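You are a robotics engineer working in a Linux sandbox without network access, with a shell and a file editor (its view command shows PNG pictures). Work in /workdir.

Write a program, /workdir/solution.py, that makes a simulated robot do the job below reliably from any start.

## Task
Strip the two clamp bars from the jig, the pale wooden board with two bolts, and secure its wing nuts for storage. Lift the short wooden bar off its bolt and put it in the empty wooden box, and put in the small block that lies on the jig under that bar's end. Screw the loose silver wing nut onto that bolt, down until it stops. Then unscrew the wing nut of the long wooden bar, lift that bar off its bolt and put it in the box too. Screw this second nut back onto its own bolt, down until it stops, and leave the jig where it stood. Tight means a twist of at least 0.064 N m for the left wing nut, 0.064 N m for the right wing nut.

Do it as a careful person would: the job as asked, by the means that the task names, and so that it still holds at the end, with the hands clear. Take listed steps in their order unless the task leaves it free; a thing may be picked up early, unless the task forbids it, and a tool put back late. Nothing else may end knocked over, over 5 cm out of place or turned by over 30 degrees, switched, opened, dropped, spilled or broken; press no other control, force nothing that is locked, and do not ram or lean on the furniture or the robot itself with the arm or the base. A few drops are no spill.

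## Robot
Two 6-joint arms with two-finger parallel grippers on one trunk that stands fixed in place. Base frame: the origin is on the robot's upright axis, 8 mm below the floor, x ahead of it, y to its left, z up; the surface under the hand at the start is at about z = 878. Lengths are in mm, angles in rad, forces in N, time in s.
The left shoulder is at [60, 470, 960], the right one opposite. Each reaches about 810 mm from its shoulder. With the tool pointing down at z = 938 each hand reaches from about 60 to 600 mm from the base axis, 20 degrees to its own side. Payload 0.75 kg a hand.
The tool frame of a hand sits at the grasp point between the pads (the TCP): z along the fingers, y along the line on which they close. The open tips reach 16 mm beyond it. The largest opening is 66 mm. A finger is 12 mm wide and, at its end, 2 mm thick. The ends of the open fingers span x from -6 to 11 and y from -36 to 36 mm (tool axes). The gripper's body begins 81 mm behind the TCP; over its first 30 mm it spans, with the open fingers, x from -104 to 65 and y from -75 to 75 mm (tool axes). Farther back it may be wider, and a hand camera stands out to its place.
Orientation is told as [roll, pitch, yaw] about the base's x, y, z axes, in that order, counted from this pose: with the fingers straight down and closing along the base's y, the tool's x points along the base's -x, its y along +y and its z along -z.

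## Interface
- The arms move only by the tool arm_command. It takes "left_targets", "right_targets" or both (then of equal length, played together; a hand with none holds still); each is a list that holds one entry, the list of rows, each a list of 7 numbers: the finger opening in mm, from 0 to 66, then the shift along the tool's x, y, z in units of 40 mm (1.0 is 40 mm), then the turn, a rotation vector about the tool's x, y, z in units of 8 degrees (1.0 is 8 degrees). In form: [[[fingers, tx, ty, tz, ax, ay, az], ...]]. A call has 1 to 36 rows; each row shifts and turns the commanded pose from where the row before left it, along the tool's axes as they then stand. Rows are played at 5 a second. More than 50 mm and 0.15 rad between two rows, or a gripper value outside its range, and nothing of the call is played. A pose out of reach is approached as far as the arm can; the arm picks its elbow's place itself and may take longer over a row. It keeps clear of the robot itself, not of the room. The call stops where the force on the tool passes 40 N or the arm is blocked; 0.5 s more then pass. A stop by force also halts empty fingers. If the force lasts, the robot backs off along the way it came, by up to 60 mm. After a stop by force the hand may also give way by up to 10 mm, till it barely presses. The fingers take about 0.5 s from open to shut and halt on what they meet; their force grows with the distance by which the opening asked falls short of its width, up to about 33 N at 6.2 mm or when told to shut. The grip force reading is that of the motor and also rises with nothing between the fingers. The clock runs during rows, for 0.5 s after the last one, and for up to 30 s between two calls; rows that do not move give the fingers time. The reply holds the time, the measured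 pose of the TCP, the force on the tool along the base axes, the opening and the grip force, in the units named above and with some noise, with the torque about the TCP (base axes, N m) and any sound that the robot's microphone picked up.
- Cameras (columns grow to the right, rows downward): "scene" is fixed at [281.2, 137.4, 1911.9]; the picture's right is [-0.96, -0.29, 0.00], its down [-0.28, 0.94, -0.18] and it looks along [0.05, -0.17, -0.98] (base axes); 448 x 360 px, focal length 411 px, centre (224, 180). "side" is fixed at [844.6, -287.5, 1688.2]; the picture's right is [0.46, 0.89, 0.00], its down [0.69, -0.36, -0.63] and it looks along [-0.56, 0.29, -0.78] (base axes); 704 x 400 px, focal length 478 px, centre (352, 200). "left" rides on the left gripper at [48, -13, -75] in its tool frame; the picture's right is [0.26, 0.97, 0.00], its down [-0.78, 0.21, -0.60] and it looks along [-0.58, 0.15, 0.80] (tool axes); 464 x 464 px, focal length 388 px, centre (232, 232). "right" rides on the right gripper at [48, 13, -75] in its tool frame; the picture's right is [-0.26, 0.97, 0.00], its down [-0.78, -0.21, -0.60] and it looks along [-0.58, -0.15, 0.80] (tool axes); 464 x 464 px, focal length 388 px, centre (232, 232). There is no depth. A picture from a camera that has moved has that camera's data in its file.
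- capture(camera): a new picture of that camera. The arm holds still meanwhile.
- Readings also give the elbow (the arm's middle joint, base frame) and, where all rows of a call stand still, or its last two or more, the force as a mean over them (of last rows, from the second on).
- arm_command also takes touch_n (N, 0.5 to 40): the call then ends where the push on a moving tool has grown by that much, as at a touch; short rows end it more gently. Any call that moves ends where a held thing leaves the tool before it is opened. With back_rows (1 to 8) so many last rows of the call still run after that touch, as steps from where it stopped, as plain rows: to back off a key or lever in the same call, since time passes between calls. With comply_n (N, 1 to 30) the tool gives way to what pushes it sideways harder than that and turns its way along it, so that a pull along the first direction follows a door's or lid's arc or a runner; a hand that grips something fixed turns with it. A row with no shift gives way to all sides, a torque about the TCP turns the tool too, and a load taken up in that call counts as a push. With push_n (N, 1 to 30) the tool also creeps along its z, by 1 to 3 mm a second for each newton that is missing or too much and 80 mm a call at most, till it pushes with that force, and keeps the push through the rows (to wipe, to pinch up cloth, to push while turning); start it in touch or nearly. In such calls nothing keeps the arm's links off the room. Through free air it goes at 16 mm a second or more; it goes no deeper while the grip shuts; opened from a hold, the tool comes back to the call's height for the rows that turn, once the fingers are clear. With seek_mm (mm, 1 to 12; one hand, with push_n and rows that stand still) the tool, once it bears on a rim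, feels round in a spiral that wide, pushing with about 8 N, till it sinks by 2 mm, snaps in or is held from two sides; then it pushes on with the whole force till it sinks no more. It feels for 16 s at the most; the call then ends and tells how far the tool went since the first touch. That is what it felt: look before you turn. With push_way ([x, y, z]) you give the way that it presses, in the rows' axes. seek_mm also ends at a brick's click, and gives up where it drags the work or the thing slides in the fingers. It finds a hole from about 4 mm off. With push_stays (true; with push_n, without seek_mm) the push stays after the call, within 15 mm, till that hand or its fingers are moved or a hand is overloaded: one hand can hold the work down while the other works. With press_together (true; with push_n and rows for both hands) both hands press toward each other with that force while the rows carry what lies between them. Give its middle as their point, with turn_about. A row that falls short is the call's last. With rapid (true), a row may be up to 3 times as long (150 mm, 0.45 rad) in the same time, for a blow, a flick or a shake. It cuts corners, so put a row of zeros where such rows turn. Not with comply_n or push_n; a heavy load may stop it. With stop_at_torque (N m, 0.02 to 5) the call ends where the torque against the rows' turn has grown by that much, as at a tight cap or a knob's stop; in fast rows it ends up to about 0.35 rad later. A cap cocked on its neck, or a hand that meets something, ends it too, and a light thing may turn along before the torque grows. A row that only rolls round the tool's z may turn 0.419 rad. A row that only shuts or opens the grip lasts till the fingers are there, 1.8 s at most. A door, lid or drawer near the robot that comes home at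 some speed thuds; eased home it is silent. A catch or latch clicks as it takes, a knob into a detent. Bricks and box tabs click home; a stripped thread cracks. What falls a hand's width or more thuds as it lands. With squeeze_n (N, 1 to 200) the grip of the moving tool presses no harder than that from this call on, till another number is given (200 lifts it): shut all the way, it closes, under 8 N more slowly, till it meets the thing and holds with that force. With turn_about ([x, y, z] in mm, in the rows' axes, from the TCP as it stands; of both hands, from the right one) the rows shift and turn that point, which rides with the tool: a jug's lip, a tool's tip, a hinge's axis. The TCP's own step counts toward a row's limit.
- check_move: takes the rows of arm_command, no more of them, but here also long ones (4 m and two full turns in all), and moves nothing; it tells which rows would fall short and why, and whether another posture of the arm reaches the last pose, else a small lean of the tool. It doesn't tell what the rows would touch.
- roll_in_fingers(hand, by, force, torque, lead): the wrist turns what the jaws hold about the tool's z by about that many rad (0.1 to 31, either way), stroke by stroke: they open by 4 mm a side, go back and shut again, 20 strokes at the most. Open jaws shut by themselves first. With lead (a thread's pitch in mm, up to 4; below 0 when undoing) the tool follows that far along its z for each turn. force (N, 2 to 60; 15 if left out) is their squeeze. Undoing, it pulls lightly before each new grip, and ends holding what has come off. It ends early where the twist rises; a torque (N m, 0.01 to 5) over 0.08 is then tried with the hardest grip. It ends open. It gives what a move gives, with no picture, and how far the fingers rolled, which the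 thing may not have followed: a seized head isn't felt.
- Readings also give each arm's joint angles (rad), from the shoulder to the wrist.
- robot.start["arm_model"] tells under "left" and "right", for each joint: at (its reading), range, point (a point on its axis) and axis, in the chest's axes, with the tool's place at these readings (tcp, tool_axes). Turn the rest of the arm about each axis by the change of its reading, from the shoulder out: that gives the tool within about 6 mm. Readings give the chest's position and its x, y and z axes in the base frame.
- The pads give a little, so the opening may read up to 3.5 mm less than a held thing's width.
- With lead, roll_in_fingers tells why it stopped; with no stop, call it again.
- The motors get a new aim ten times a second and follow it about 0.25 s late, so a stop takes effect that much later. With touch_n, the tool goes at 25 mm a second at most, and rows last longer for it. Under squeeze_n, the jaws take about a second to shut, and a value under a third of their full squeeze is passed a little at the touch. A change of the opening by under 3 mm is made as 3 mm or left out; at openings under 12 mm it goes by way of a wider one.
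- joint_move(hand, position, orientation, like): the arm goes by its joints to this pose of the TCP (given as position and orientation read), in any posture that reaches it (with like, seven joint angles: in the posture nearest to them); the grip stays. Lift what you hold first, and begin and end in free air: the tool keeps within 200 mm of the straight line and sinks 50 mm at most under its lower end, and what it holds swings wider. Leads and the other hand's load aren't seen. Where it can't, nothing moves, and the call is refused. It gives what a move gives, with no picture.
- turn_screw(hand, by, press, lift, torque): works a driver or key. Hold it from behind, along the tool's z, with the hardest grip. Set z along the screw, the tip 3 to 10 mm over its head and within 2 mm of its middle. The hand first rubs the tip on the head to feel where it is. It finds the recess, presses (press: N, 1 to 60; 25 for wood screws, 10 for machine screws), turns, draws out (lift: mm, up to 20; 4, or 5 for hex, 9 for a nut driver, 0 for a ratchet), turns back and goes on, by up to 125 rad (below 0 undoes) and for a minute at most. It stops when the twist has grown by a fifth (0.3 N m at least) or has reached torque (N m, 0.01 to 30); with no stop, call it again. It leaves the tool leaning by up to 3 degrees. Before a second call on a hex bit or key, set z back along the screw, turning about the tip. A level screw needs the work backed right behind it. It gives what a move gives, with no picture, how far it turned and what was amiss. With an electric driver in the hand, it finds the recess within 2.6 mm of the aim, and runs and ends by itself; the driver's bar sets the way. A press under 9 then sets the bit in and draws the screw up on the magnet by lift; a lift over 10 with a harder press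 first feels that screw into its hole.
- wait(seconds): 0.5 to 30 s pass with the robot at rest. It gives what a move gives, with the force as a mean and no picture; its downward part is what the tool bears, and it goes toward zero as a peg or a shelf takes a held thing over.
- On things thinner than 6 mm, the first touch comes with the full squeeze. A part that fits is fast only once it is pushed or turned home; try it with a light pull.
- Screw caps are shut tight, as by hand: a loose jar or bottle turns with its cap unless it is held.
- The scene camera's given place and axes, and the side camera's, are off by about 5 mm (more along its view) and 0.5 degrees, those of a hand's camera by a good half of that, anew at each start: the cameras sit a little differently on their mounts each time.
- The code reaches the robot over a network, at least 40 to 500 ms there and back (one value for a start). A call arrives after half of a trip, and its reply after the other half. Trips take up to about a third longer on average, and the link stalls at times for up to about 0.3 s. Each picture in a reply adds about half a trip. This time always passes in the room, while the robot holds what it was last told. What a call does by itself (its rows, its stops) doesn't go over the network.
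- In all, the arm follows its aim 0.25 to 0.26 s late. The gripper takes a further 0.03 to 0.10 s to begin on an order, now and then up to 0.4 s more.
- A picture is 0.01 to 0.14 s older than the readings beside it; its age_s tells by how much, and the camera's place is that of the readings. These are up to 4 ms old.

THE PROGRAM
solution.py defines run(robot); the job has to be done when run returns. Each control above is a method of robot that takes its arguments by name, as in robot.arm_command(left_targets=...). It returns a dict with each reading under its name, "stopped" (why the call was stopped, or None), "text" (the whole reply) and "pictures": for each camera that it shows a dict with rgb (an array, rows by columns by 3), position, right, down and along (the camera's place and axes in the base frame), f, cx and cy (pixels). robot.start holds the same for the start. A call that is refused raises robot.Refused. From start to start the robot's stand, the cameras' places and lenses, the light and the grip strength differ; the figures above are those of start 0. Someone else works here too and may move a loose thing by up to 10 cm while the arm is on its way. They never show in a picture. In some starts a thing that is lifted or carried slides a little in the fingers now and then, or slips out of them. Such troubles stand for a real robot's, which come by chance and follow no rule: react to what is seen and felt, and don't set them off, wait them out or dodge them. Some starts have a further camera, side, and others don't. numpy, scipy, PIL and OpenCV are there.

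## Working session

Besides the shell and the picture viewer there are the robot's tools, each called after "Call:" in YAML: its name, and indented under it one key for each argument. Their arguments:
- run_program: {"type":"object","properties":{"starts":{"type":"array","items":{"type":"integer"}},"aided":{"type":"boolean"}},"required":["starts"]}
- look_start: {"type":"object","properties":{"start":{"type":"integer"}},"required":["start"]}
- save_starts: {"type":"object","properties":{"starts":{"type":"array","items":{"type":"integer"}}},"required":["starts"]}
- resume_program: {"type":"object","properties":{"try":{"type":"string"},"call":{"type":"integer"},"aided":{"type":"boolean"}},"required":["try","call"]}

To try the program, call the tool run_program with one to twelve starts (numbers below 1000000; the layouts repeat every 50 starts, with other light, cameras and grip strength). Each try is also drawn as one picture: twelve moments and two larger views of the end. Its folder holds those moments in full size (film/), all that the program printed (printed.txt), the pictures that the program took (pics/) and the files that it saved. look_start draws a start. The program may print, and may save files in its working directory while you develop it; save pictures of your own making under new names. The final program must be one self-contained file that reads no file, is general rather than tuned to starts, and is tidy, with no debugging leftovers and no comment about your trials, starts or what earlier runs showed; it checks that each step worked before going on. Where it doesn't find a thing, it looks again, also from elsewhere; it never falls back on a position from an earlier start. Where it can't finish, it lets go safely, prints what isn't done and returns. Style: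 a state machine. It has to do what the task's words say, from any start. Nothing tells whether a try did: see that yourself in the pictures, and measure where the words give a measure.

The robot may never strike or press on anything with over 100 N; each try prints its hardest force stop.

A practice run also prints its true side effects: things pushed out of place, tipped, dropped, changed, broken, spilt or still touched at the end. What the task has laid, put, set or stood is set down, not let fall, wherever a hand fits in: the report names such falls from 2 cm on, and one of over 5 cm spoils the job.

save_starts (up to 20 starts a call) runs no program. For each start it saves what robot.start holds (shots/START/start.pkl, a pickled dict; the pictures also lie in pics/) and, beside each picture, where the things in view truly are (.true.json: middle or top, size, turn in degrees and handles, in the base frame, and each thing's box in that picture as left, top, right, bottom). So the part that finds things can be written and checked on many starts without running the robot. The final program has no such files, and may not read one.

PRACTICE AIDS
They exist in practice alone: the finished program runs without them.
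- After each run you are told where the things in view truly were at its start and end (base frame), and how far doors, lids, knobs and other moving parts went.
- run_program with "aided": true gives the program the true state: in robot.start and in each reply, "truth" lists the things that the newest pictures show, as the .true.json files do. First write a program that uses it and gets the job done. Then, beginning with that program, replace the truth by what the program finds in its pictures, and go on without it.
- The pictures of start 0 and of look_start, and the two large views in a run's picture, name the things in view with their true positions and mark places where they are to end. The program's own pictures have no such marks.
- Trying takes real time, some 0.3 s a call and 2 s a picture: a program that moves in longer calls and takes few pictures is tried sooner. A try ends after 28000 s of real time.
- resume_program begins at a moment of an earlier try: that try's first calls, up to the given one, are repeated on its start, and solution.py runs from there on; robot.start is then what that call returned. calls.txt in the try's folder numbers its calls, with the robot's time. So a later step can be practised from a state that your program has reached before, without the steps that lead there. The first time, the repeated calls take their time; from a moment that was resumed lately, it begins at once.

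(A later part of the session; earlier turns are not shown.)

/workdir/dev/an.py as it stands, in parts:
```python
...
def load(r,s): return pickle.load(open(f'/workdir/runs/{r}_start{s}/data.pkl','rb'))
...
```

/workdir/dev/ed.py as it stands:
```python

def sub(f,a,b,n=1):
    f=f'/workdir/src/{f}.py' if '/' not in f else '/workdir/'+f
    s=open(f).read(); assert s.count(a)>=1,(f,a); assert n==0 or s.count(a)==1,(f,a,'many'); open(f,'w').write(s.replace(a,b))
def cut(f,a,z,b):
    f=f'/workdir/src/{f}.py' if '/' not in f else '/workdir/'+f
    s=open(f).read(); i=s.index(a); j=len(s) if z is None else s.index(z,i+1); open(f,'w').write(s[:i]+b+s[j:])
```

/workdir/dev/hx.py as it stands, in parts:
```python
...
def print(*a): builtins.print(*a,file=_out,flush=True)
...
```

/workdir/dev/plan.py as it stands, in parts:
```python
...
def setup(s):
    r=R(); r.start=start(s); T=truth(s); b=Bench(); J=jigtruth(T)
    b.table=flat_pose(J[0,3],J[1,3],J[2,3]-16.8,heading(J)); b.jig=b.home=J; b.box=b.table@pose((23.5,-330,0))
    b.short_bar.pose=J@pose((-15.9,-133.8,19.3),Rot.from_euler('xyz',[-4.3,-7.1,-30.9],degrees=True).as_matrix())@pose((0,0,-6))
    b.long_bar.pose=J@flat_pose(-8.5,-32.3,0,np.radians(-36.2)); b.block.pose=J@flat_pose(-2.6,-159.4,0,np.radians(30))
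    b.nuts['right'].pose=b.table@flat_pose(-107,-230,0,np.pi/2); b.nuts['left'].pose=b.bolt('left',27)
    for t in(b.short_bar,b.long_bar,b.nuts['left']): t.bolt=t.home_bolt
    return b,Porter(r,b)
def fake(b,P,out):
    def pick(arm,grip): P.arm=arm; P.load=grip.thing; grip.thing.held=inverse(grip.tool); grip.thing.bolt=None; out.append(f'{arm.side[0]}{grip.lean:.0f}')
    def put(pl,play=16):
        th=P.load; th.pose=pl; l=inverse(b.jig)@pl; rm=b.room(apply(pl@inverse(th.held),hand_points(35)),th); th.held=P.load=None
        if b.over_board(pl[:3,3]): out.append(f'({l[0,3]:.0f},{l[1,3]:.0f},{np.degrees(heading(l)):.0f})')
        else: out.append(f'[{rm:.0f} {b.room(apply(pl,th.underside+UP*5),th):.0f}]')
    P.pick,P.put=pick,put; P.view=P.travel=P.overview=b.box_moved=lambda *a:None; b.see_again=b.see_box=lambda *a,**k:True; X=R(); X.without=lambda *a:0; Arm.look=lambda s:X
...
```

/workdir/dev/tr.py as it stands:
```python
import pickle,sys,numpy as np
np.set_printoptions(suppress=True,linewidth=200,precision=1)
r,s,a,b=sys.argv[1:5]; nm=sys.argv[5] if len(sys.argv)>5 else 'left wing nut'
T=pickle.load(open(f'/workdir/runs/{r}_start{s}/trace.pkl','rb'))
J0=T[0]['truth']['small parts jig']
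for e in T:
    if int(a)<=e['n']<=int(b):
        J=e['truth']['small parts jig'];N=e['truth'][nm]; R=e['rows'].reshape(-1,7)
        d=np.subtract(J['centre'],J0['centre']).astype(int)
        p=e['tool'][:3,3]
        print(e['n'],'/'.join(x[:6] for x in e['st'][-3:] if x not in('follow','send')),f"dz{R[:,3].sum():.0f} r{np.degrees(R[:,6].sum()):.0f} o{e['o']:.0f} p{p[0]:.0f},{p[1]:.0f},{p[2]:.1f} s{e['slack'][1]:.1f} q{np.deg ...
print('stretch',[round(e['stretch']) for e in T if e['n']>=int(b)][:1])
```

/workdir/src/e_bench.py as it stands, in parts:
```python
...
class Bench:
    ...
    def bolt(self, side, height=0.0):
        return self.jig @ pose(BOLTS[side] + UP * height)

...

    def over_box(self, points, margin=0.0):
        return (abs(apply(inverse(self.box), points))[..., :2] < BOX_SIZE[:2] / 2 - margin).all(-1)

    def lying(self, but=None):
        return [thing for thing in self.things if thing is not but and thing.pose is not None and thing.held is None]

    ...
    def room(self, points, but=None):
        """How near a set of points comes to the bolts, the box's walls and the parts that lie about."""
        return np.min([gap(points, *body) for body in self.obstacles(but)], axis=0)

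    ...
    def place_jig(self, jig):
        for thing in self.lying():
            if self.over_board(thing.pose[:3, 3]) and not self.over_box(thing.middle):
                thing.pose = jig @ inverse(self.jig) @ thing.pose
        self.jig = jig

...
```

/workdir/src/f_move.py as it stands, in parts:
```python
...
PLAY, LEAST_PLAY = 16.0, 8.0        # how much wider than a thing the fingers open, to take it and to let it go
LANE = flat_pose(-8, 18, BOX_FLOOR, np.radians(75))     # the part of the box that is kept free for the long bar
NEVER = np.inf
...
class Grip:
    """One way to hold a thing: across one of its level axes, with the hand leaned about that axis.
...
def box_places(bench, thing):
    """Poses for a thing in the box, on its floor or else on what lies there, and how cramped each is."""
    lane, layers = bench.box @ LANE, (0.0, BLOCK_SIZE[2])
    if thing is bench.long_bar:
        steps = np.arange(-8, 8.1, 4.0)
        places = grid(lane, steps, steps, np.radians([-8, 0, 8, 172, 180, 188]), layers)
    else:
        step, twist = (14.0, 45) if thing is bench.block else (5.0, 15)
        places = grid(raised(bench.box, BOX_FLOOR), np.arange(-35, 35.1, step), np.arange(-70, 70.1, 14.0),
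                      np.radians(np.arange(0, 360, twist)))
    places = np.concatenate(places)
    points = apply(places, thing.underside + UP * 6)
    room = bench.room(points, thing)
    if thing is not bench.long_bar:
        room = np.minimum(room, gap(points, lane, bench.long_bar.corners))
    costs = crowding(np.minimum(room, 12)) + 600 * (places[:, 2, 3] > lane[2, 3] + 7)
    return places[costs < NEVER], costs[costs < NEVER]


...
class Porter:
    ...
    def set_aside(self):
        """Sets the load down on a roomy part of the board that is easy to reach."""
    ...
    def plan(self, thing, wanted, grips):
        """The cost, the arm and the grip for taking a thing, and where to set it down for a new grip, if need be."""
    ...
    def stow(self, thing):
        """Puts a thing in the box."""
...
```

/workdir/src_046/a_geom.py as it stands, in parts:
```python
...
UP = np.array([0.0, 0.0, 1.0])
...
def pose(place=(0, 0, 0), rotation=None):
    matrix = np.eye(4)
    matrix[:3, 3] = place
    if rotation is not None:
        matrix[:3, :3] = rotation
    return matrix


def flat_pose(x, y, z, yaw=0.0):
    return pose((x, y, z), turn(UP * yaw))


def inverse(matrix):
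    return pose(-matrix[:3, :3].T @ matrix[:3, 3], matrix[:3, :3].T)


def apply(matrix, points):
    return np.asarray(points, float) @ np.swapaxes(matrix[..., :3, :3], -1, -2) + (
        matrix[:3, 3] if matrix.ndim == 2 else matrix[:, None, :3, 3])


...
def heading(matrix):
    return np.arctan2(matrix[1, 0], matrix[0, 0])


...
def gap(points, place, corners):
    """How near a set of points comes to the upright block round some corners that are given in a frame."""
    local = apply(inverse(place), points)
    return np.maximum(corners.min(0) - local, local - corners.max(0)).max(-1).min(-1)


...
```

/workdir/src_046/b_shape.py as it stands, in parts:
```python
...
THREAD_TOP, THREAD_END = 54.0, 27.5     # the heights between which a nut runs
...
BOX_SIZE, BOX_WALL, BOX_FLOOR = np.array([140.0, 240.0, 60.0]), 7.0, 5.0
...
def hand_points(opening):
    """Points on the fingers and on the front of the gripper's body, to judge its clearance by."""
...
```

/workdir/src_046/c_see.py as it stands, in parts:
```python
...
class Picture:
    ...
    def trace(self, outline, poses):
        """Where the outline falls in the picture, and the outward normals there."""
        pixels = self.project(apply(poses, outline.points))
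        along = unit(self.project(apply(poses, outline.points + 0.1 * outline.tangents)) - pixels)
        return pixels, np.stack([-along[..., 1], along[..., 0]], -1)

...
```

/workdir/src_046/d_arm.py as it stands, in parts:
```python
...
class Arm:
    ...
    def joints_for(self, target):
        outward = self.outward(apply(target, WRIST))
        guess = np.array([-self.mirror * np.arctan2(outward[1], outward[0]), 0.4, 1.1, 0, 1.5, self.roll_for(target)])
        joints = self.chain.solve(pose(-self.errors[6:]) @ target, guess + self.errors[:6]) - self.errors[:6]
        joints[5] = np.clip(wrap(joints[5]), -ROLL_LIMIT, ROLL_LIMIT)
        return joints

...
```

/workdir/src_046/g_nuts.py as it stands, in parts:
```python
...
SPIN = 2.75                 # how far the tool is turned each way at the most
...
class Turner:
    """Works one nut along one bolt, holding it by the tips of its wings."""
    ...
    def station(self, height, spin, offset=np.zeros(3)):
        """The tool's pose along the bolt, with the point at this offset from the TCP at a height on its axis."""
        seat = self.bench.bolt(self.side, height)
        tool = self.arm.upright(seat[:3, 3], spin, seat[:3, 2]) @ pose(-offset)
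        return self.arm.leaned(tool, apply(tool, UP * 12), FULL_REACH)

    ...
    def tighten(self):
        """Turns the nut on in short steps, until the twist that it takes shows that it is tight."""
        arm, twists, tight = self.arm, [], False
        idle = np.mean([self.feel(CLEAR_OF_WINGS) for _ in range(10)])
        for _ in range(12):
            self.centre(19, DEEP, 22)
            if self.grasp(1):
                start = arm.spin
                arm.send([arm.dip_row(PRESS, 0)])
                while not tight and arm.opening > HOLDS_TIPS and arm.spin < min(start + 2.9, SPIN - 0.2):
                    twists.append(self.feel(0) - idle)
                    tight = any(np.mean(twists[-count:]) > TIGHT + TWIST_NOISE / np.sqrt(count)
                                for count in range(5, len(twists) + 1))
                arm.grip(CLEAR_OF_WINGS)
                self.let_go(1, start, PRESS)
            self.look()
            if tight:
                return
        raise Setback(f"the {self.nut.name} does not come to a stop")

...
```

```bash
cd /workdir && grep -n -B14 -A14 "not seen" runs/047_start625/out.txt | cut -c1-200; grep -n -B5 -A4 -i "force" runs/047_start619/out.txt | cut -c1-260; cd dev; python tr.py 047 625 778 792 'long hold-down bar'; python tr.py 047 625 812 822 'long hold-down bar'
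```

```text
78-== 737/1093 real 1496 cpu 105 stow long bar
79-  64 jig  m0.23 s0.93 v0.32 (4,9,-0.2 y1) jig 4,9,0 y2 t5
80-  65 again long bar  m0.59 s0.87 v1.00 e4,-3,-1 t5
81-  66 again long bar  m0.44 s0.86 v0.73 e2,-3,-0 t5
82-754/1116 picked long bar l 0.0  26.8 [-0.4  0.  16.7] jig 3,9,0 y2 t5
83-  67 held  m0.50 s0.85 v0.69 [-1.4  0.  16.5] -0 e3,-1,0 t6
84-762/1126 released; fell 0.0 believed 0.0 e4,-0,1 t5 jig 3,9,0 y2 t5
85-  68 again long bar  m0.47 s0.78 v1.00 e5,-1,-1 t5
86-  69 again long bar  m0.46 s0.74 v0.75 e7,-2,-1 t5
87-776/1149 picked long bar r -5.0  26.8 [ 1.5  0.  22.7] jig 3,9,0 y2 t5
88-  70 held  m0.36 s0.78 v0.62 [ 2.   0.  20.1] -5 e-5,-5,3 t2
89-787/1165 released; fell 0.0 believed -0.3 e-3,-5,-19 t14 jig 3,9,0 y2 t5
90-  71 box  m0.56 s0.81 v0.95 [-8.1  2.3  4.4]
91-  72 again long bar  m0.43 s0.57 v0.78 e-8,7,-18 t14
92:setback while trying to put the long bar in the box: the long bar is not seen to lie in the box
93-== 792/1176 real 1590 cpu 114 stow long bar
94-  73 jig  m0.25 s0.94 v0.34 (3,9,-0.2 y1) jig 3,9,0 y2 t5
95-  74 lying long bar  m0.36 s0.64 v0.79 ; m0.23 s0.48 v0.71 e-4,9,5 t14
96-  75 again long bar  m0.38 s0.80 v0.68 e-4,7,4 t14
97-  76 again long bar  m0.60 s0.93 v0.82 e-4,-3,4 t14
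98-  77 again long bar  m0.45 s0.71 v0.68 e-3,-5,2 t14
99-812/1220 picked long bar r 0.0  26.8 [-0.5  0.  18. ] jig 3,9,0 y2 t5
100-  78 held  m0.37 s0.74 v0.63 [ 0.5  0.1 16.3] -1 e-6,-6,3 t2
101-821/1231 released; fell 15.0 believed 0.0 e-5,-5,4 t0 jig 3,9,0 y2 t5
102-  79 box  m0.53 s0.82 v0.89 [-8.2  2.2  4.5]
103-  80 again long bar  m0.71 s0.66 v1.00 e-9,-0,4 t0
104-== 825/1237 real 1660 cpu 134 screw_down left
105-  81 jig  m0.25 s0.96 v0.34 (3,9,-0.2 y1) jig 3,9,0 y2 t5
106-  82 again left wing nut  m0.44 s0.71 v1.00 e1,-1,1 t5
85-774/1433 released; fell 0.0 believed -0.0 e5,-2,1 t5 jig 7,2,0 y0 t5
86-  65 again long bar  m0.65 s0.78 v0.97 e3,-0,1 t5
87-  66 again long bar  m0.46 s0.80 v0.75 e4,-1,0 t5
88-787/1460 picked long bar r 5.0  26.6 [-0.9  0.  20. ] jig 7,2,0 y0 t5
89-  67 held  m0.32 s0.74 v0.64 [-0.5  0.3 19.3] 4 e-4,-5,1 t2
90:  ! 798 1480.2 ['stopped in row 3 (right hand): the force on the tool passed its limit at 50 N (the readings are from after the stop); the commanded pose is now the measured one']
91-800/1483 released; fell 17.0 believed 0.0 e-5,-6,2 t0 jig 7,2,0 y0 t5
92-  68 box  m0.54 s0.78 v0.96 [-2.9  0.8  1.7]
93-  69 again long bar  m0.71 s0.69 v0.98 e-4,-3,2 t0
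94-== 804/1491 real 1921 cpu 116 screw_down left
778 go/move dz-0 r97 o27 p392,-187,998.2 s-1.0 q17.64 f-1 J3,9,0 y2 t5 N390,-179,977 t1
780 go/move dz36 r-0 o27 p389,-187,977.3 s-1.0 q18.74 f6 J3,9,0 y2 t5 N386,-180,956 t2
782 go/move dz45 r-1 o27 p392,-186,933.9 s0.8 q20.73 f8 J3,9,0 y2 t5 N388,-178,914 t14
783 lower/move dz19 r-0 o27 p392,-185,923.4 s1.0 q20.90 f21 J3,9,0 y2 t5 N389,-178,912 t15
784 lower/move dz9 r-0 o27 p392,-186,917.3 s1.0 q21.65 f21 J3,9,0 y2 t5 N388,-178,912 t14
785 lower/move dz3 r0 o27 p392,-186,916.8 s1.0 q21.65 f20 J3,9,0 y2 t5 N388,-178,912 t14
786 put/lower/ease dz-5 r0 o27 p392,-186,916.8 s1.0 q21.65 f18 J3,9,0 y2 t5 N388,-178,912 t14
787 put/releas/grip dz0 r0 o35 p389,-189,906.0 s0.4 q22.63 f4 J3,9,0 y2 t5 N388,-178,912 t14
788 go/move dz-52 r0 o35 p389,-190,939.9 s0.4 q20.77 f-10 J3,9,0 y2 t5 N388,-178,912 t14
790 go/move dz-211 r-201 o35 p397,-314,1169.2 s-1.0 q7.00 f-13 J3,9,0 y2 t5 N388,-178,912 t14
791 view_b/view/grip dz0 r0 o66 p397,-313,1169.2 s1.0 q7.02 f1 J3,9,0 y2 t5 N388,-178,912 t14
stretch [427]
812 take/pick/grip dz0 r0 o27 p392,-189,928.8 s0.4 q11.28 f-1 J3,9,0 y2 t5 N388,-178,912 t15
813 go/move dz-47 r-0 o27 p393,-188,965.7 s0.4 q8.49 f-9 J3,9,0 y2 t5 N390,-178,949 t15
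814 go/move dz-8 r17 o27 p383,-187,986.7 s-1.0 q14.50 f-5 J3,9,0 y2 t5 N381,-180,969 t2
816 go/move dz16 r1 o27 p382,-189,973.9 s1.0 q15.06 f4 J3,9,0 y2 t5 N380,-182,957 t2
818 go/move dz47 r-0 o27 p383,-188,928.3 s0.7 q17.01 f5 J3,9,0 y2 t5 N380,-181,911 t1
819 lower/move dz17 r-0 o27 p383,-188,910.7 s1.0 q17.96 f7 J3,9,0 y2 t5 N380,-181,893 t1
820 put/lower/ease dz-5 r-0 o27 p383,-188,910.5 s1.0 q17.96 f1 J3,9,0 y2 t5 N380,-181,893 t1
821 put/releas/grip dz0 r0 o35 p383,-188,910.5 s0.4 q17.96 f2 J3,9,0 y2 t5 N380,-181,878 t0
822 go/move dz-38 r0 o35 p383,-187,935.6 s0.4 q16.02 f-9 J3,9,0 y2 t5 N380,-181,878 t0
stretch [454]
```

```bash
cd /workdir/dev; python tr.py 047 619 790 802 'long hold-down bar'; python tr.py 047 619 795 802 'kit box'; python tr.py 047 603 750 760 'long hold-down bar'; grep -n "SIZE\b.*=\|BOX_FLOOR.*=" ../src/b_shape.py; sed -n '/^def hand_points/,/^def camera_mount/p' ../src/b_shape.py; grep -h "released; fell" ../runs/0{39,46,47}*/out.txt | awk '{print int($4)}' | sort -n | uniq -c | tr '\n' ';'
```

```text
790 go/move dz35 r-0 o27 p400,-185,982.4 s-1.0 q20.78 f7 J7,2,0 y0 t5 N401,-181,967 t2
792 go/move dz3 r0 o27 p402,-184,979.0 s1.0 q21.24 f7 J7,2,0 y0 t5 N403,-181,963 t2
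794 go/move dz57 r-0 o27 p404,-183,930.0 s0.8 q22.41 f21 J7,2,0 y0 t5 N404,-178,917 t19
795 put/settle dz6 r0 o27 p404,-183,929.9 s1.0 q21.43 f25 J7,2,0 y0 t5 N404,-178,917 t19
796 settle/move dz3 r0 o27 p404,-183,929.8 s1.0 q21.70 f17 J7,2,0 y0 t5 N404,-178,917 t19
797 lower/move dz27 r-0 o27 p403,-182,920.6 s1.0 q22.50 f38 J7,2,0 y0 t5 N404,-178,917 t19
798 lower/move dz15 r-0 o24 p402,-184,901.2 s0.0 q24.62 f5 J7,2,0 y0 t5 N403,-180,906 t11
799 put/lower/ease dz0 r0 o24 p402,-184,901.2 s0.0 q24.63 f4 J7,2,0 y0 t5 N403,-180,906 t11
800 put/releas/grip dz0 r0 o32 p403,-184,901.4 s0.0 q24.59 f2 J7,2,0 y0 t5 N403,-180,889 t0
801 go/move dz-58 r0 o32 p401,-185,944.2 s0.0 q22.45 f-10 J7,2,0 y0 t5 N403,-180,889 t0
802 go/move dz-205 r-29 o32 p423,-314,1172.6 s-1.0 q13.25 f-19 J7,2,0 y0 t5 N403,-180,889 t0
stretch [571]
795 put/settle dz6 r0 o27 p404,-183,929.9 s1.0 q21.43 f25 J7,2,0 y0 t5 N416,-209,908 t0
796 settle/move dz3 r0 o27 p404,-183,929.8 s1.0 q21.70 f17 J7,2,0 y0 t5 N416,-209,908 t0
797 lower/move dz27 r-0 o27 p403,-182,920.6 s1.0 q22.50 f38 J7,2,0 y0 t5 N416,-209,908 t0
798 lower/move dz15 r-0 o24 p402,-184,901.2 s0.0 q24.62 f5 J7,2,0 y0 t5 N416,-209,908 t0
799 put/lower/ease dz0 r0 o24 p402,-184,901.2 s0.0 q24.63 f4 J7,2,0 y0 t5 N416,-209,908 t0
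800 put/releas/grip dz0 r0 o32 p403,-184,901.4 s0.0 q24.59 f2 J7,2,0 y0 t5 N416,-209,908 t0
801 go/move dz-58 r0 o32 p401,-185,944.2 s0.0 q22.45 f-10 J7,2,0 y0 t5 N416,-209,908 t0
802 go/move dz-205 r-29 o32 p423,-314,1172.6 s-1.0 q13.25 f-19 J7,2,0 y0 t5 N416,-209,908 t0
stretch [571]
750 take/pick/grip dz0 r0 o27 p406,26,908.9 s-0.3 q49.20 f4 J-3,-2,1 y0 t3 N387,33,890 t1
751 go/move dz-79 r1 o27 p408,28,976.8 s-0.3 q46.08 f-9 J-3,-2,0 y0 t5 N390,37,957 t5
752 go/move dz-49 r-43 o27 p371,-147,1000.3 s-1.0 q9.67 f2 J-3,-2,0 y0 t5 N355,-141,980 t4
754 go/move dz46 r-0 o27 p369,-145,970.1 s-1.0 q11.73 f2 J-3,-2,0 y0 t5 N354,-138,951 t4
756 go/move dz42 r0 o27 p369,-144,926.3 s1.0 q12.76 f6 J-3,-2,0 y0 t5 N354,-138,907 t2
757 lower/move dz18 r0 o27 p370,-143,908.4 s1.0 q14.43 f6 J-3,-2,0 y0 t5 N355,-137,889 t2
758 put/lower/ease dz-5 r-0 o27 p370,-144,907.8 s1.0 q14.42 f3 J-3,-2,0 y0 t5 N354,-137,889 t2
759 put/releas/grip dz0 r0 o35 p370,-143,906.9 s0.4 q14.45 f-1 J-3,-2,0 y0 t5 N351,-136,880 t28
760 go/move dz-32 r-0 o35 p371,-143,928.2 s0.4 q12.75 f-9 J-3,-2,0 y0 t5 N351,-136,880 t28
stretch [428]
103:BOARD_SIZE = np.array([185.0, 356.0, 9.0])
108:BOARD = Solid(cuboid((0, 0, -BOARD_SIZE[2] / 2), BOARD_SIZE), brightness=1, rim=True)
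109:BOARD_EDGES = [cuboid(np.r_[side * BOARD_SIZE[:2], -BOARD_SIZE[2]] / 2, np.where(np.r_[side, 0] == 0, BOARD_SIZE, 4))
118:BOX_SIZE, BOX_WALL, BOX_FLOOR = np.array([140.0, 240.0, 60.0]), 7.0, 5.0
120:                          np.where(np.r_[side, 0] == 0, BOX_SIZE, BOX_WALL)), brightness=1, rim=True)
122:SHORT_BAR_SIZE = np.array([104.8, 27.0, 12.0])
123:LONG_BAR_SIZE = np.array([171.5, 27.0, 12.0])
124:BLOCK_SIZE = np.array([36.0, 21.0, 14.0])
125:NUT_SIZE, NUT_HUB = np.array([29.4, 17.4, 16.0]), 12.0
def hand_points(opening):
    """Points on the fingers and on the front of the gripper's body, to judge its clearance by."""
    fingers = [(x, side * (opening / 2 + y), FINGERTIP - back) for back in (0, 6, 13, 21, 30, 40, 50, 62)
               for x in np.linspace(-1.7 - 0.364 * back, 8 + 0.204 * back, 2 + back // 18)
               for y in (0.1 * back, 2.35 + 0.43 * back) for side in (-1, 1)]
    rail = [(x, y, -76) for x in (-30, 30) for y in range(-80, 81, 20)]
    ends = [(x, y, -68) for x in (-110, -92, -74, 52, 70) for y in (-27, -9, 9, 27)]
    return np.array(fingers + rail + ends, float)


def camera_mount(side):
      1 -2;      8 -1;    106 0;     72 1;     32 2;     12 3;      4 4;      2 5;      2 6;      3 7;      1 8;      2 9;      3 10;      1 11;      1 12;      4 13;      2 14;      1 15;      1 17;
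```

```bash
cd /workdir/dev; python vw.py 3 1 047:619:67,69 047:625:70,72,80 047:603:75
```

```text
(no output)
```

View /tmp/a.png

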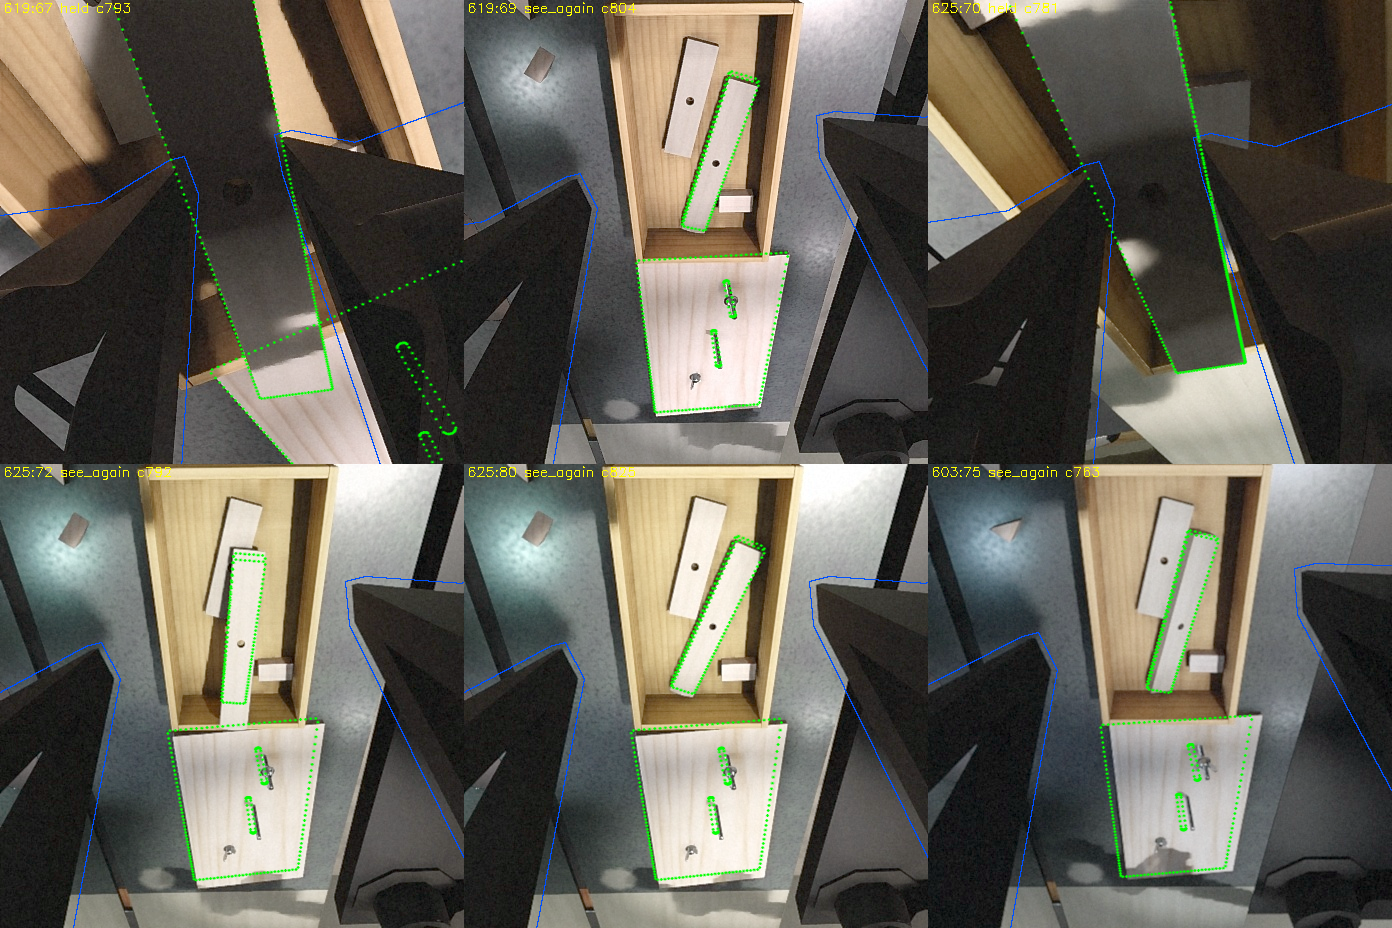

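```bash
cd /workdir/dev; cat hb.py | head -20; cat > bm.py <<'EOF'
import pickle,glob,numpy as np,collections,sys
SZ={'short hold-down bar':(104.8,27),'long hold-down bar':(171.5,27),'heel block':(36,21)}
NM={'short bar':'short hold-down bar','long bar':'long hold-down bar','block':'heel block'}
R=lambda a:np.array([[np.cos(a),-np.sin(a)],[np.sin(a),np.cos(a)]])
O=collections.defaultdict(list)
for f in sorted(sum((glob.glob(f'/workdir/runs/{r}*/trace.pkl') for r in sys.argv[1:]),[])):
    T=pickle.load(open(f,'rb'))
    for i,e in enumerate(T):
        if 'release' in e['st'] and 'stow' in e['st']:
            p=T[i-1]; B=p['truth']['kit box']
            if np.linalg.norm(p['tool'][:2,3]-B['centre'][:2])>110: continue
            k=min(NM,key=lambda k:np.linalg.norm(np.subtract(p['truth'][NM[k]]['centre'],p['tool'][:3,3])))
            t=p['truth'][NM[k]]; a=np.radians(B['yaw']+90)
            c=np.array([(x*SZ[NM[k]][0]/2,y*SZ[NM[k]][1]/2) for x in(-1,1) for y in(-1,1)])@R(np.radians(t['yaw'])).T+t['centre'][:2]
            l=(c-B['centre'][:2])@R(a)
            O[k].append((f.split('/')[3][9:],e['side'][0],l.mean(0).round().astype(int).tolist(),int((t['yaw']-B['yaw']-90)%180),(np.array([63,113])-abs(l).max(0)).round().astype(int).tolist(),int(t['centre'][2]-e['truth'][NM[k]]['centre'][2])))
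for k,v in O.items():
    print(k); print('; '.join(f"{x[0]}{x[1]} {x[2][0]},{x[2][1]} y{x[3]} m{x[4][0]},{x[4][1]} f{x[5]}" for x in v))
EOF
python bm.py 039 046 047; sed -n '/^def gap/,/^$/p' ../src/a_geom.py
```

```text
from plan import *
from vw import logs,topic
def jigT(T):
    Q=T['small parts jig']; y=wrap(np.radians(Q['yaw']+90),np.pi); R=turn(UP*y)@BOARD_ON_TABLE[:3,:3]; return pose(np.array(Q['centre'])-R@[0,0,18.],R)
def truthpose(x,name,h):
    W=x['items'][0][0]@inverse(jigT(x['truth'])); return apply(W,x['truth'][name]['centre'])
if __name__=='__main__':
  rs=[]
  for run,s in [('030',k) for k in(101,104,109,112,115,123,135,140,148,46)]:
    L=logs(run,s)
    for i,x in enumerate(L):
        if x['tag'].startswith('see_again') and len(x['items'])>1 and x['items'][1][1] in('short','long'):
            T,k=x['items'][1]; J=x['items'][0][0]; l=apply(inverse(J),T[:3,3])
            if min(np.hypot(*(l-b)[:2]) for b in BOLTS.values())<20: continue
            P=topic(x); size=SHORT_BAR_SIZE if k=='short' else LONG_BAR_SIZE
            best=max(((F.merit,r,F) for r in(3.1,3.4,3.7,4.0,4.3) for F in [Fit(P,[bore(r,(0,0,12))],T,doubt_about(T,(4,1,.01),(1e-4,)*3),.02,spacing=1).search((5,3,2,1),300).polish()]),key=lambda e:e[0])
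            d=apply(inverse(T),best[2].pose[:3,3]); rs.append(f'{k[0]}{best[1]}:{d[0]:.1f},{d[1]:.1f}:{best[0]:.1f}')
  print(*sorted(rs))
short bar
428r 13,-43 y76 m24,16 f1; 429r 6,-45 y76 m32,14 f0; 432r 7,-38 y76 m31,21 f0; 434r 13,-44 y74 m23,15 f1; 436r 3,-40 y76 m34,19 f1; 437r 4,-46 y75 m33,13 f1; 438r 19,-34 y77 m19,25 f2; 439r 7,-41 y75 m30,18 f2; 441r 8,-45 y75 m29,14 f0; 442r 9,-45 y75 m27,14 f0; 443r 8,-43 y75 m29,15 f1; 444r 5,-44 y75 m31,15 f2; 502r 10,-40 y76 m28,19 f0; 506r 13,-40 y75 m23,19 f0; 508r 13,-40 y76 m24,19 f1; 510r 10,-42 y75 m26,17 f0; 511r 16,-37 y74 m20,22 f2; 512r 7,-40 y75 m29,19 f0; 515r 15,-40 y75 m21,19 f0; 517r 13,-45 y75 m24,14 f1; 565r 11,-31 y75 m25,28 f0; 570r 8,-40 y76 m29,19 f0; 573r 13,-34 y76 m25,25 f1; 585r 8,-40 y76 m29,19 f0; 324r 12,-47 y76 m25,12 f1; 506r 12,-40 y75 m24,19 f0; 601r 15,-39 y75 m21,20 f1; 603r 6,-37 y76 m31,22 f1; 607r 11,-41 y76 m26,17 f0; 613r 11,-43 y75 m25,15 f0; 616r 10,-37 y75 m26,22 f1; 619r 12,-36 y76 m25,23 f1; 621r 13,-43 y75 m24,16 f1; 622r 6,-37 y75 m30,22 f0; 622r 6,-37 y75 m30,22 f2; 625r 5,-40 y76 m32,19 f1; 640r 5,-42 y77 m34,17 f2
block
428r 32,44 y91 m20,50 f4; 429r -42,72 y1 m3,31 f1; 432r -44,69 y2 m1,33 f0; 434r -39,72 y0 m6,31 f0; 436r -42,58 y91 m10,37 f1; 437r -41,67 y179 m4,35 f0; 438r -32,72 y1 m13,30 f4; 439r -38,73 y0 m7,29 f1; 441r 33,-72 y0 m12,30 f0; 442r -35,57 y90 m17,38 f1; 443r -37,57 y89 m15,38 f0; 444r -40,70 y0 m5,32 f1; 502r -42,58 y91 m10,37 f0; 506r -38,75 y0 m7,28 f0; 508r -37,71 y1 m8,32 f1; 510r -36,58 y90 m16,37 f6; 511r -34,72 y0 m11,30 f0; 512r -42,72 y1 m3,30 f1; 515r -36,68 y0 m9,34 f0; 517r 34,42 y89 m18,53 f0; 565r -37,71 y178 m8,31 f2; 570r 27,49 y45 m16,44 f0; 573r -33,72 y0 m12,31 f3; 585r -38,67 y0 m7,36 f2; 324r -37,68 y179 m8,34 f0; 506r -39,74 y0 m6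,29 f0; 601r 38,47 y45 m5,46 f0; 603r -41,69 y0 m4,34 f2; 607r -34,57 y90 m18,38 f5; 613r -40,70 y0 m5,32 f0; 616r -39,71 y0 m6,31 f0; 619r -36,72 y1 m9,30 f1; 621r -40,56 y90 m12,39 f1; 625r -42,76 y2 m3,26 f3; 640r -43,59 y90 m10,36 f2
long bar
428r -13,26 y76 m16,1 f0; 429r -13,22 y68 m6,7 f14; 432r -22,20 y75 m5,6 f14; 434r -6,31 y66 m9,-1 f2; 436r -14,24 y67 m3,5 f13; 437r -5,15 y75 m23,12 f8; 438r -9,28 y68 m9,1 f1; 439r -15,31 y67 m3,-2 f1; 441r -19,16 y74 m7,11 f1; 442r -9,28 y66 m7,1 f0; 443r -16,20 y75 m12,7 f0; 444r -18,21 y68 m0,8 f2; 502r -23,20 y75 m4,7 f2; 506r -1,53 y68 m17,-25 f0; 508r -12,27 y76 m17,-1 f1; 510r -11,25 y67 m6,3 f0; 511r -10,25 y67 m7,3 f1; 512r -19,24 y68 m0,4 f1; 515r -3,8 y83 m36,18 f12; 517r -12,24 y75 m16,3 f0; 565r -10,24 y84 m30,2 f10; 570r -21,22 y84 m20,5 f10; 573r -2,9 y68 m16,20 f7; 585r -2,18 y75 m26,9 f13; 324r -9,23 y67 m8,5 f0; 506r -15,19 y75 m13,8 f0; 601r -10,21 y75 m18,6 f2; 603r -7,18 y76 m22,9 f9; 607r -11,19 y68 m8,10 f13; 613r -17,19 y75 m11,8 f0; 616r -17,19 y74 m9,8 f0; 619r -13,29 y75 m15,-2 f17; 621r -12,25 y75 m16,2 f1; 622r -5,21 y84 m36,5 f7; 625r -3,29 y85 m39,-3 f0; 625r -11,26 y68 m7,3 f15; 640r -9,27 y68 m9,1 f13
def gap(points, place, corners):
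    """How near a set of points comes to the upright block round some corners that are given in a frame."""
    local = apply(inverse(place), points)
    return np.maximum(corners.min(0) - local, local - corners.max(0)).max(-1).min(-1)
```

```bash
cd /workdir/dev; cat plan.py | cut -c1-260 | head -40; grep -h " box  m" ../runs/0{39,46,47}*/out.txt | grep -o "\[.*\]" | tr -d '[]' | awk '{x+=$1;y+=$2;z+=$3;xx+=$1*$1;yy+=$2*$2;n++} END{print n,x/n,y/n,z/n,sqrt(xx/n-x*x/n/n),sqrt(yy/n-y*y/n/n)}'
```

```text
from eng import *
for _f in ('d_arm','e_bench','f_move','g_nuts','h_job'): exec(open(f'/workdir/src/{_f}.py').read())
class R: pass
def setup(s):
    r=R(); r.start=start(s); T=truth(s); b=Bench(); J=jigtruth(T)
    b.table=flat_pose(J[0,3],J[1,3],J[2,3]-16.8,heading(J)); b.jig=b.home=J; b.box=b.table@pose((23.5,-330,0))
    b.short_bar.pose=J@pose((-15.9,-133.8,19.3),Rot.from_euler('xyz',[-4.3,-7.1,-30.9],degrees=True).as_matrix())@pose((0,0,-6))
    b.long_bar.pose=J@flat_pose(-8.5,-32.3,0,np.radians(-36.2)); b.block.pose=J@flat_pose(-2.6,-159.4,0,np.radians(30))
    b.nuts['right'].pose=b.table@flat_pose(-107,-230,0,np.pi/2); b.nuts['left'].pose=b.bolt('left',27)
    for t in(b.short_bar,b.long_bar,b.nuts['left']): t.bolt=t.home_bolt
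    return b,Porter(r,b)
def fake(b,P,out):
    def pick(arm,grip): P.arm=arm; P.load=grip.thing; grip.thing.held=inverse(grip.tool); grip.thing.bolt=None; out.append(f'{arm.side[0]}{grip.lean:.0f}')
    def put(pl,play=16):
        th=P.load; th.pose=pl; l=inverse(b.jig)@pl; rm=b.room(apply(pl@inverse(th.held),hand_points(35)),th); th.held=P.load=None
        if b.over_board(pl[:3,3]): out.append(f'({l[0,3]:.0f},{l[1,3]:.0f},{np.degrees(heading(l)):.0f})')
        else: out.append(f'[{rm:.0f} {b.room(apply(pl,th.underside+UP*5),th):.0f}]')
    P.pick,P.put=pick,put; P.view=P.travel=P.overview=b.box_moved=lambda *a:None; b.see_again=b.see_box=lambda *a,**k:True; X=R(); X.without=lambda *a:0; Arm.look=lambda s:X
if __name__=='__main__':
  for s in map(int,sys.argv[1:]):
    b,P=setup(s); out=[]; t0=time.time(); fake(b,P,out)
    try:
        for th in(b.short_bar,b.block,b.nuts['right'],b.long_bar,b.nuts['left']):
            out.append('|'); t=Turner(P,th.home_bolt or 'right'); b.place_jig(t.jig_place)
            if th is b.long_bar:
                n=P.load=t.nut; n.held=inverse(Grip(n,0,1,0).tool); n.bolt=None; P.arm=t.arm; t.arm.joints=t.arm.joints_for(t.station(90,-SPIN)); P.set_aside()
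            if th.is_nut: P.take(th,lambda arm,grip:0 if arm is t.arm and grip.lean==0 else NEVER); th.pose=b.bolt(th.home_bolt,27); th.held=None
            else: P.stow(th)
    except Setback as e: out.append('FAIL '+str(e))
    print(s,' '.join(out))
145 -5.47862 0.751724 0.477241 3.86322 1.30628
```

```bash
cd /workdir && cat > dev/p12.py <<'EOF'
from ed import *
sub('g_nuts','''        """Turns the nut on in short steps, until the twist that it takes shows that it is tight."""''',
'''        """Turns the nut on in short steps, until it is felt to be tight and is seen at the thread's end."""''')
sub('g_nuts','for count in range(5, len(twists) + 1))','for count in range(9, len(twists) + 1))')
sub('g_nuts','''            if tight:
                return
''','''            if tight and self.height < THREAD_END + 0.2:
                return
            if tight:
                twists, tight = [], False
''')
sub('f_move','LANE = flat_pose(-8, 18, BOX_FLOOR, np.radians(75))     #','LANE = flat_pose(-8, 7, BOX_FLOOR, np.radians(75))      #')
sub('f_move','''    room = bench.room(points, thing)
    if thing is not''','''    room = np.minimum(bench.room(points, thing), bench.box_inset(points).min(-1) - BOX_WALL - 4)
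    if thing is not''')
sub('e_bench','''    def over_box(self, points, margin=0.0):
        return (abs(apply(inverse(self.box), points))[..., :2] < BOX_SIZE[:2] / 2 - margin).all(-1)
''','''    def box_inset(self, points):
        return (BOX_SIZE[:2] / 2 - abs(apply(inverse(self.box), points))[..., :2]).min(-1)

    def over_box(self, points):
        return self.box_inset(points) > 0
''')
EOF
cd dev && python p12.py && grep -n "over_box(" ../src/*.py | cut -c1-170; cat > plan2.py <<'EOF'
from plan import *
import plan
def go(s,bias):
    b,P=setup(s); out=[]; fake(b,P,out); P.view_box=lambda *a:None
    put0=P.put
    def put(pl,play=16):
        th=P.load; held=th.held
        if b.over_box(pl[:3,3]):
            l=inverse(b.box)@pl; c=abs(apply(l,th.corners))[:,:2].max(0); hp=apply(pl@inverse(held),hand_points(th.size[1]+8))
            nb=min([gap(apply(pl,th.underside+UP*5),o.pose,o.corners) for o in b.lying(th)])
            out.append(f'<{l[0,3]:.0f},{l[1,3]:.0f},{l[2,3]:.0f} y{np.degrees(heading(l))%180:.0f} w{63-c[0]:.0f},{113-c[1]:.0f} n{min(nb,99):.0f} h{b.room(hp,th):.0f}>')
            th.pose=b.box@pose((*bias,0))@l; th.held=P.load=None
        else: put0(pl); out.pop()
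    P.put=put
    for th in(b.short_bar,b.block,b.long_bar):
        out.append('|'); t=Turner(P,th.home_bolt or 'right'); b.place_jig(t.jig_place)
        if th is b.long_bar:
            b.nuts['right'].pose=b.bolt('right',27)
            n=P.load=t.nut; n.held=inverse(Grip(n,0,1,0).tool); n.bolt=None; P.arm=t.arm; t.arm.joints=t.arm.joints_for(t.station(90,-SPIN)); P.set_aside()
        P.stow(th)
    print(s,' '.join(out),flush=True)
for lane in eval(sys.argv[1]):
    plan.LANE=flat_pose(lane[0],lane[1],BOX_FLOOR,np.radians(lane[2])); print(lane)
    for s in map(int,sys.argv[2:]): go(s,(0,0))
EOF
python plan2.py "[(-8,7,75),(-11,7,75),(-8,10,70),(-10,12,67)]" 0 3 15 1
```

```text
../src/e_bench.py:90:    def over_box(self, points):
../src/e_bench.py:113:        return level if self.box is None else np.where(self.over_box(points), self.box[2, 3] + BOX_FLOOR, level)
../src/e_bench.py:159:            if self.over_board(thing.pose[:3, 3]) and not self.over_box(thing.middle):
../src/e_bench.py:235:            if self.box is not None and self.over_box(thing.middle):
../src/e_bench.py:259:        return self.over_box(corners).all() and corners[:, 2].max() < self.box[2, 3] + BOX_SIZE[2]
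(-8, 7, 75)
0 | l-10 r15 <15,-42,5 y75 w21,17 n99 h7> | r-10 <-35,56,5 y90 w18,39 n45 h13> | l0 r-15 <-12,8,5 y75 w16,19 n6 h3>
3 | l-10 r-10 <15,-42,5 y75 w21,17 n99 h5> | r0 <-35,56,5 y90 w18,39 n45 h10> | l0 r-10 <-12,8,5 y75 w16,19 n6 h3>
15 | r35 <15,-42,5 y75 w21,17 n99 h8> | r0 <-35,56,5 y90 w17,39 n45 h10> | l0 r-40 <2,13,19 y75 w26,14 n7 h6>Traceback (most recent call last):
  File "/workdir/dev/plan2.py", line 24, in <module>
    for s in map(int,sys.argv[2:]): go(s,(0,0))
                                    ~~^^^^^^^^^
  File "/workdir/dev/plan2.py", line 20, in go
    P.stow(th)
    ~~~~~~^^^^
  File "<string>", line 421, in stow
  File "<string>", line 404, in take
  File "<string>", line 322, in rake
  File "<string>", line 273, in grip
  File "<string>", line 159, in send
AttributeError: 'R' object has no attribute 'arm_command'
```

```bash
cd /workdir/dev; cat > bm2.py <<'EOF'
import pickle,glob,numpy as np,collections,sys
NM={'short bar':'short hold-down bar','long bar':'long hold-down bar','block':'heel block'}
R=lambda a:np.array([[np.cos(a),-np.sin(a)],[np.sin(a),np.cos(a)]])
O=collections.defaultdict(list)
for f in sorted(sum((glob.glob(f'/workdir/runs/{r}*/trace.pkl') for r in sys.argv[1:]),[])):
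    T=pickle.load(open(f,'rb')); L=pickle.load(open(f.replace('trace','log'),'rb'))
    for i,e in enumerate(T):
        if 'release' in e['st'] and 'stow' in e['st']:
            p=T[i-1]; B=p['truth']['kit box']
            if np.linalg.norm(p['tool'][:2,3]-B['centre'][:2])>110: continue
            bx=[x for x in L if x['tag'].split()[0] in('box','moved') and int(x['tag'].split(' c')[1])<e['n']][-1]
            if bx['tag'][0]=='m': continue
            k=min(NM,key=lambda k:np.linalg.norm(np.subtract(p['truth'][NM[k]]['centre'],p['tool'][:3,3])))
            t=p['truth'][NM[k]]; a=np.radians(B['yaw']+90)
            l=np.subtract(t['centre'],B['centre'])[:2]@R(a); m=np.linalg.inv(bx['items'][0][0])@e['things'][k]
            z=T[-1]['truth'][NM[k]]
            O[k].append((*m[:3,3],np.degrees(np.arctan2(m[1,0],m[0,0]))%180,*(l-m[:2,3]),z['tilt'],z['centre'][2]-B['centre'][2]+25))
np.set_printoptions(suppress=True,precision=1)
for k,v in O.items():
    v=np.array(v); print(k,len(v),np.median(v,0),v.std(0))
print('; '.join(f'{a[0]:.0f},{a[1]:.0f},{a[2]:.0f} y{a[3]:.0f} e{a[4]:.0f},{a[5]:.0f} t{a[6]:.0f} z{a[7]:.0f}' for a in O['long bar']))
EOF
python bm2.py 039 046 047
```

```text
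short bar 37 [ 11.1 -41.3   5.6  75.   -2.8   0.7   0.    6. ] [ 2.9  1.   0.5  0.2  2.4  3.2 42.7  1.3]
block 35 [-34.7  69.2   5.1  90.   -3.5   1.3   0.    7. ] [24.6 24.5  1.6 73.6  3.2  2.2 20.9  1. ]
long bar 37 [-10.8  20.4   6.2  74.8  -2.4   3.8   0.    6. ] [5.6 3.3 6.7 5.6 3.6 6.  8.7 5.1]
-11,19,5 y75 e-2,6 t0 z6; -9,18,19 y67 e-4,4 t0 z6; -16,18,19 y75 e-7,3 t0 z7; -6,22,6 y67 e-0,8 t0 z6; -8,18,17 y67 e-6,6 t0 z6; 1,20,20 y75 e-7,-6 t28 z12; -14,19,5 y68 e4,9 t0 z6; -14,25,6 y67 e-0,6 t0 z6; -16,16,6 y75 e-3,-0 t0 z6; -9,24,6 y67 e0,4 t0 z6; -16,17,5 y75 e0,3 t0 z6; -14,25,5 y67 e-5,-4 t0 z6; -16,21,4 y75 e-7,-1 t0 z6; -10,23,3 y68 e8,30 t21 z36; -11,21,6 y75 e-1,6 t0 z6; -9,22,6 y67 e-3,3 t0 z6; -11,21,6 y67 e1,5 t0 z6; -14,25,4 y67 e-5,-0 t0 z7; -1,14,19 y83 e-2,-6 t0 z7; -11,20,6 y75 e-1,4 t0 z6; -1,16,18 y84 e-9,8 t0 z7; -13,21,17 y83 e-7,1 t0 z6; -3,11,18 y67 e1,-2 t30 z12; 0,16,19 y75 e-2,2 t0 z6; -9,22,7 y66 e-0,1 t0 z6; -13,11,4 y75 e-2,8 t0 z7; -11,20,6 y75 e1,2 t0 z6; -0,21,19 y75 e-7,-3 t28 z12; -4,21,19 y67 e-7,-2 t0 z7; -13,15,6 y75 e-4,4 t0 z6; -15,21,5 y75 e-2,-1 t0 z7; -15,24,1 y75 e2,5 t0 z6; -11,20,6 y75 e-1,4 t0 z6; 0,17,18 y83 e-5,5 t17 z12; 3,21,21 y83 e-6,8 t0 z6; -7,18,19 y67 e-4,8 t0 z6; -5,19,18 y67 e-4,8 t0 z7
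```

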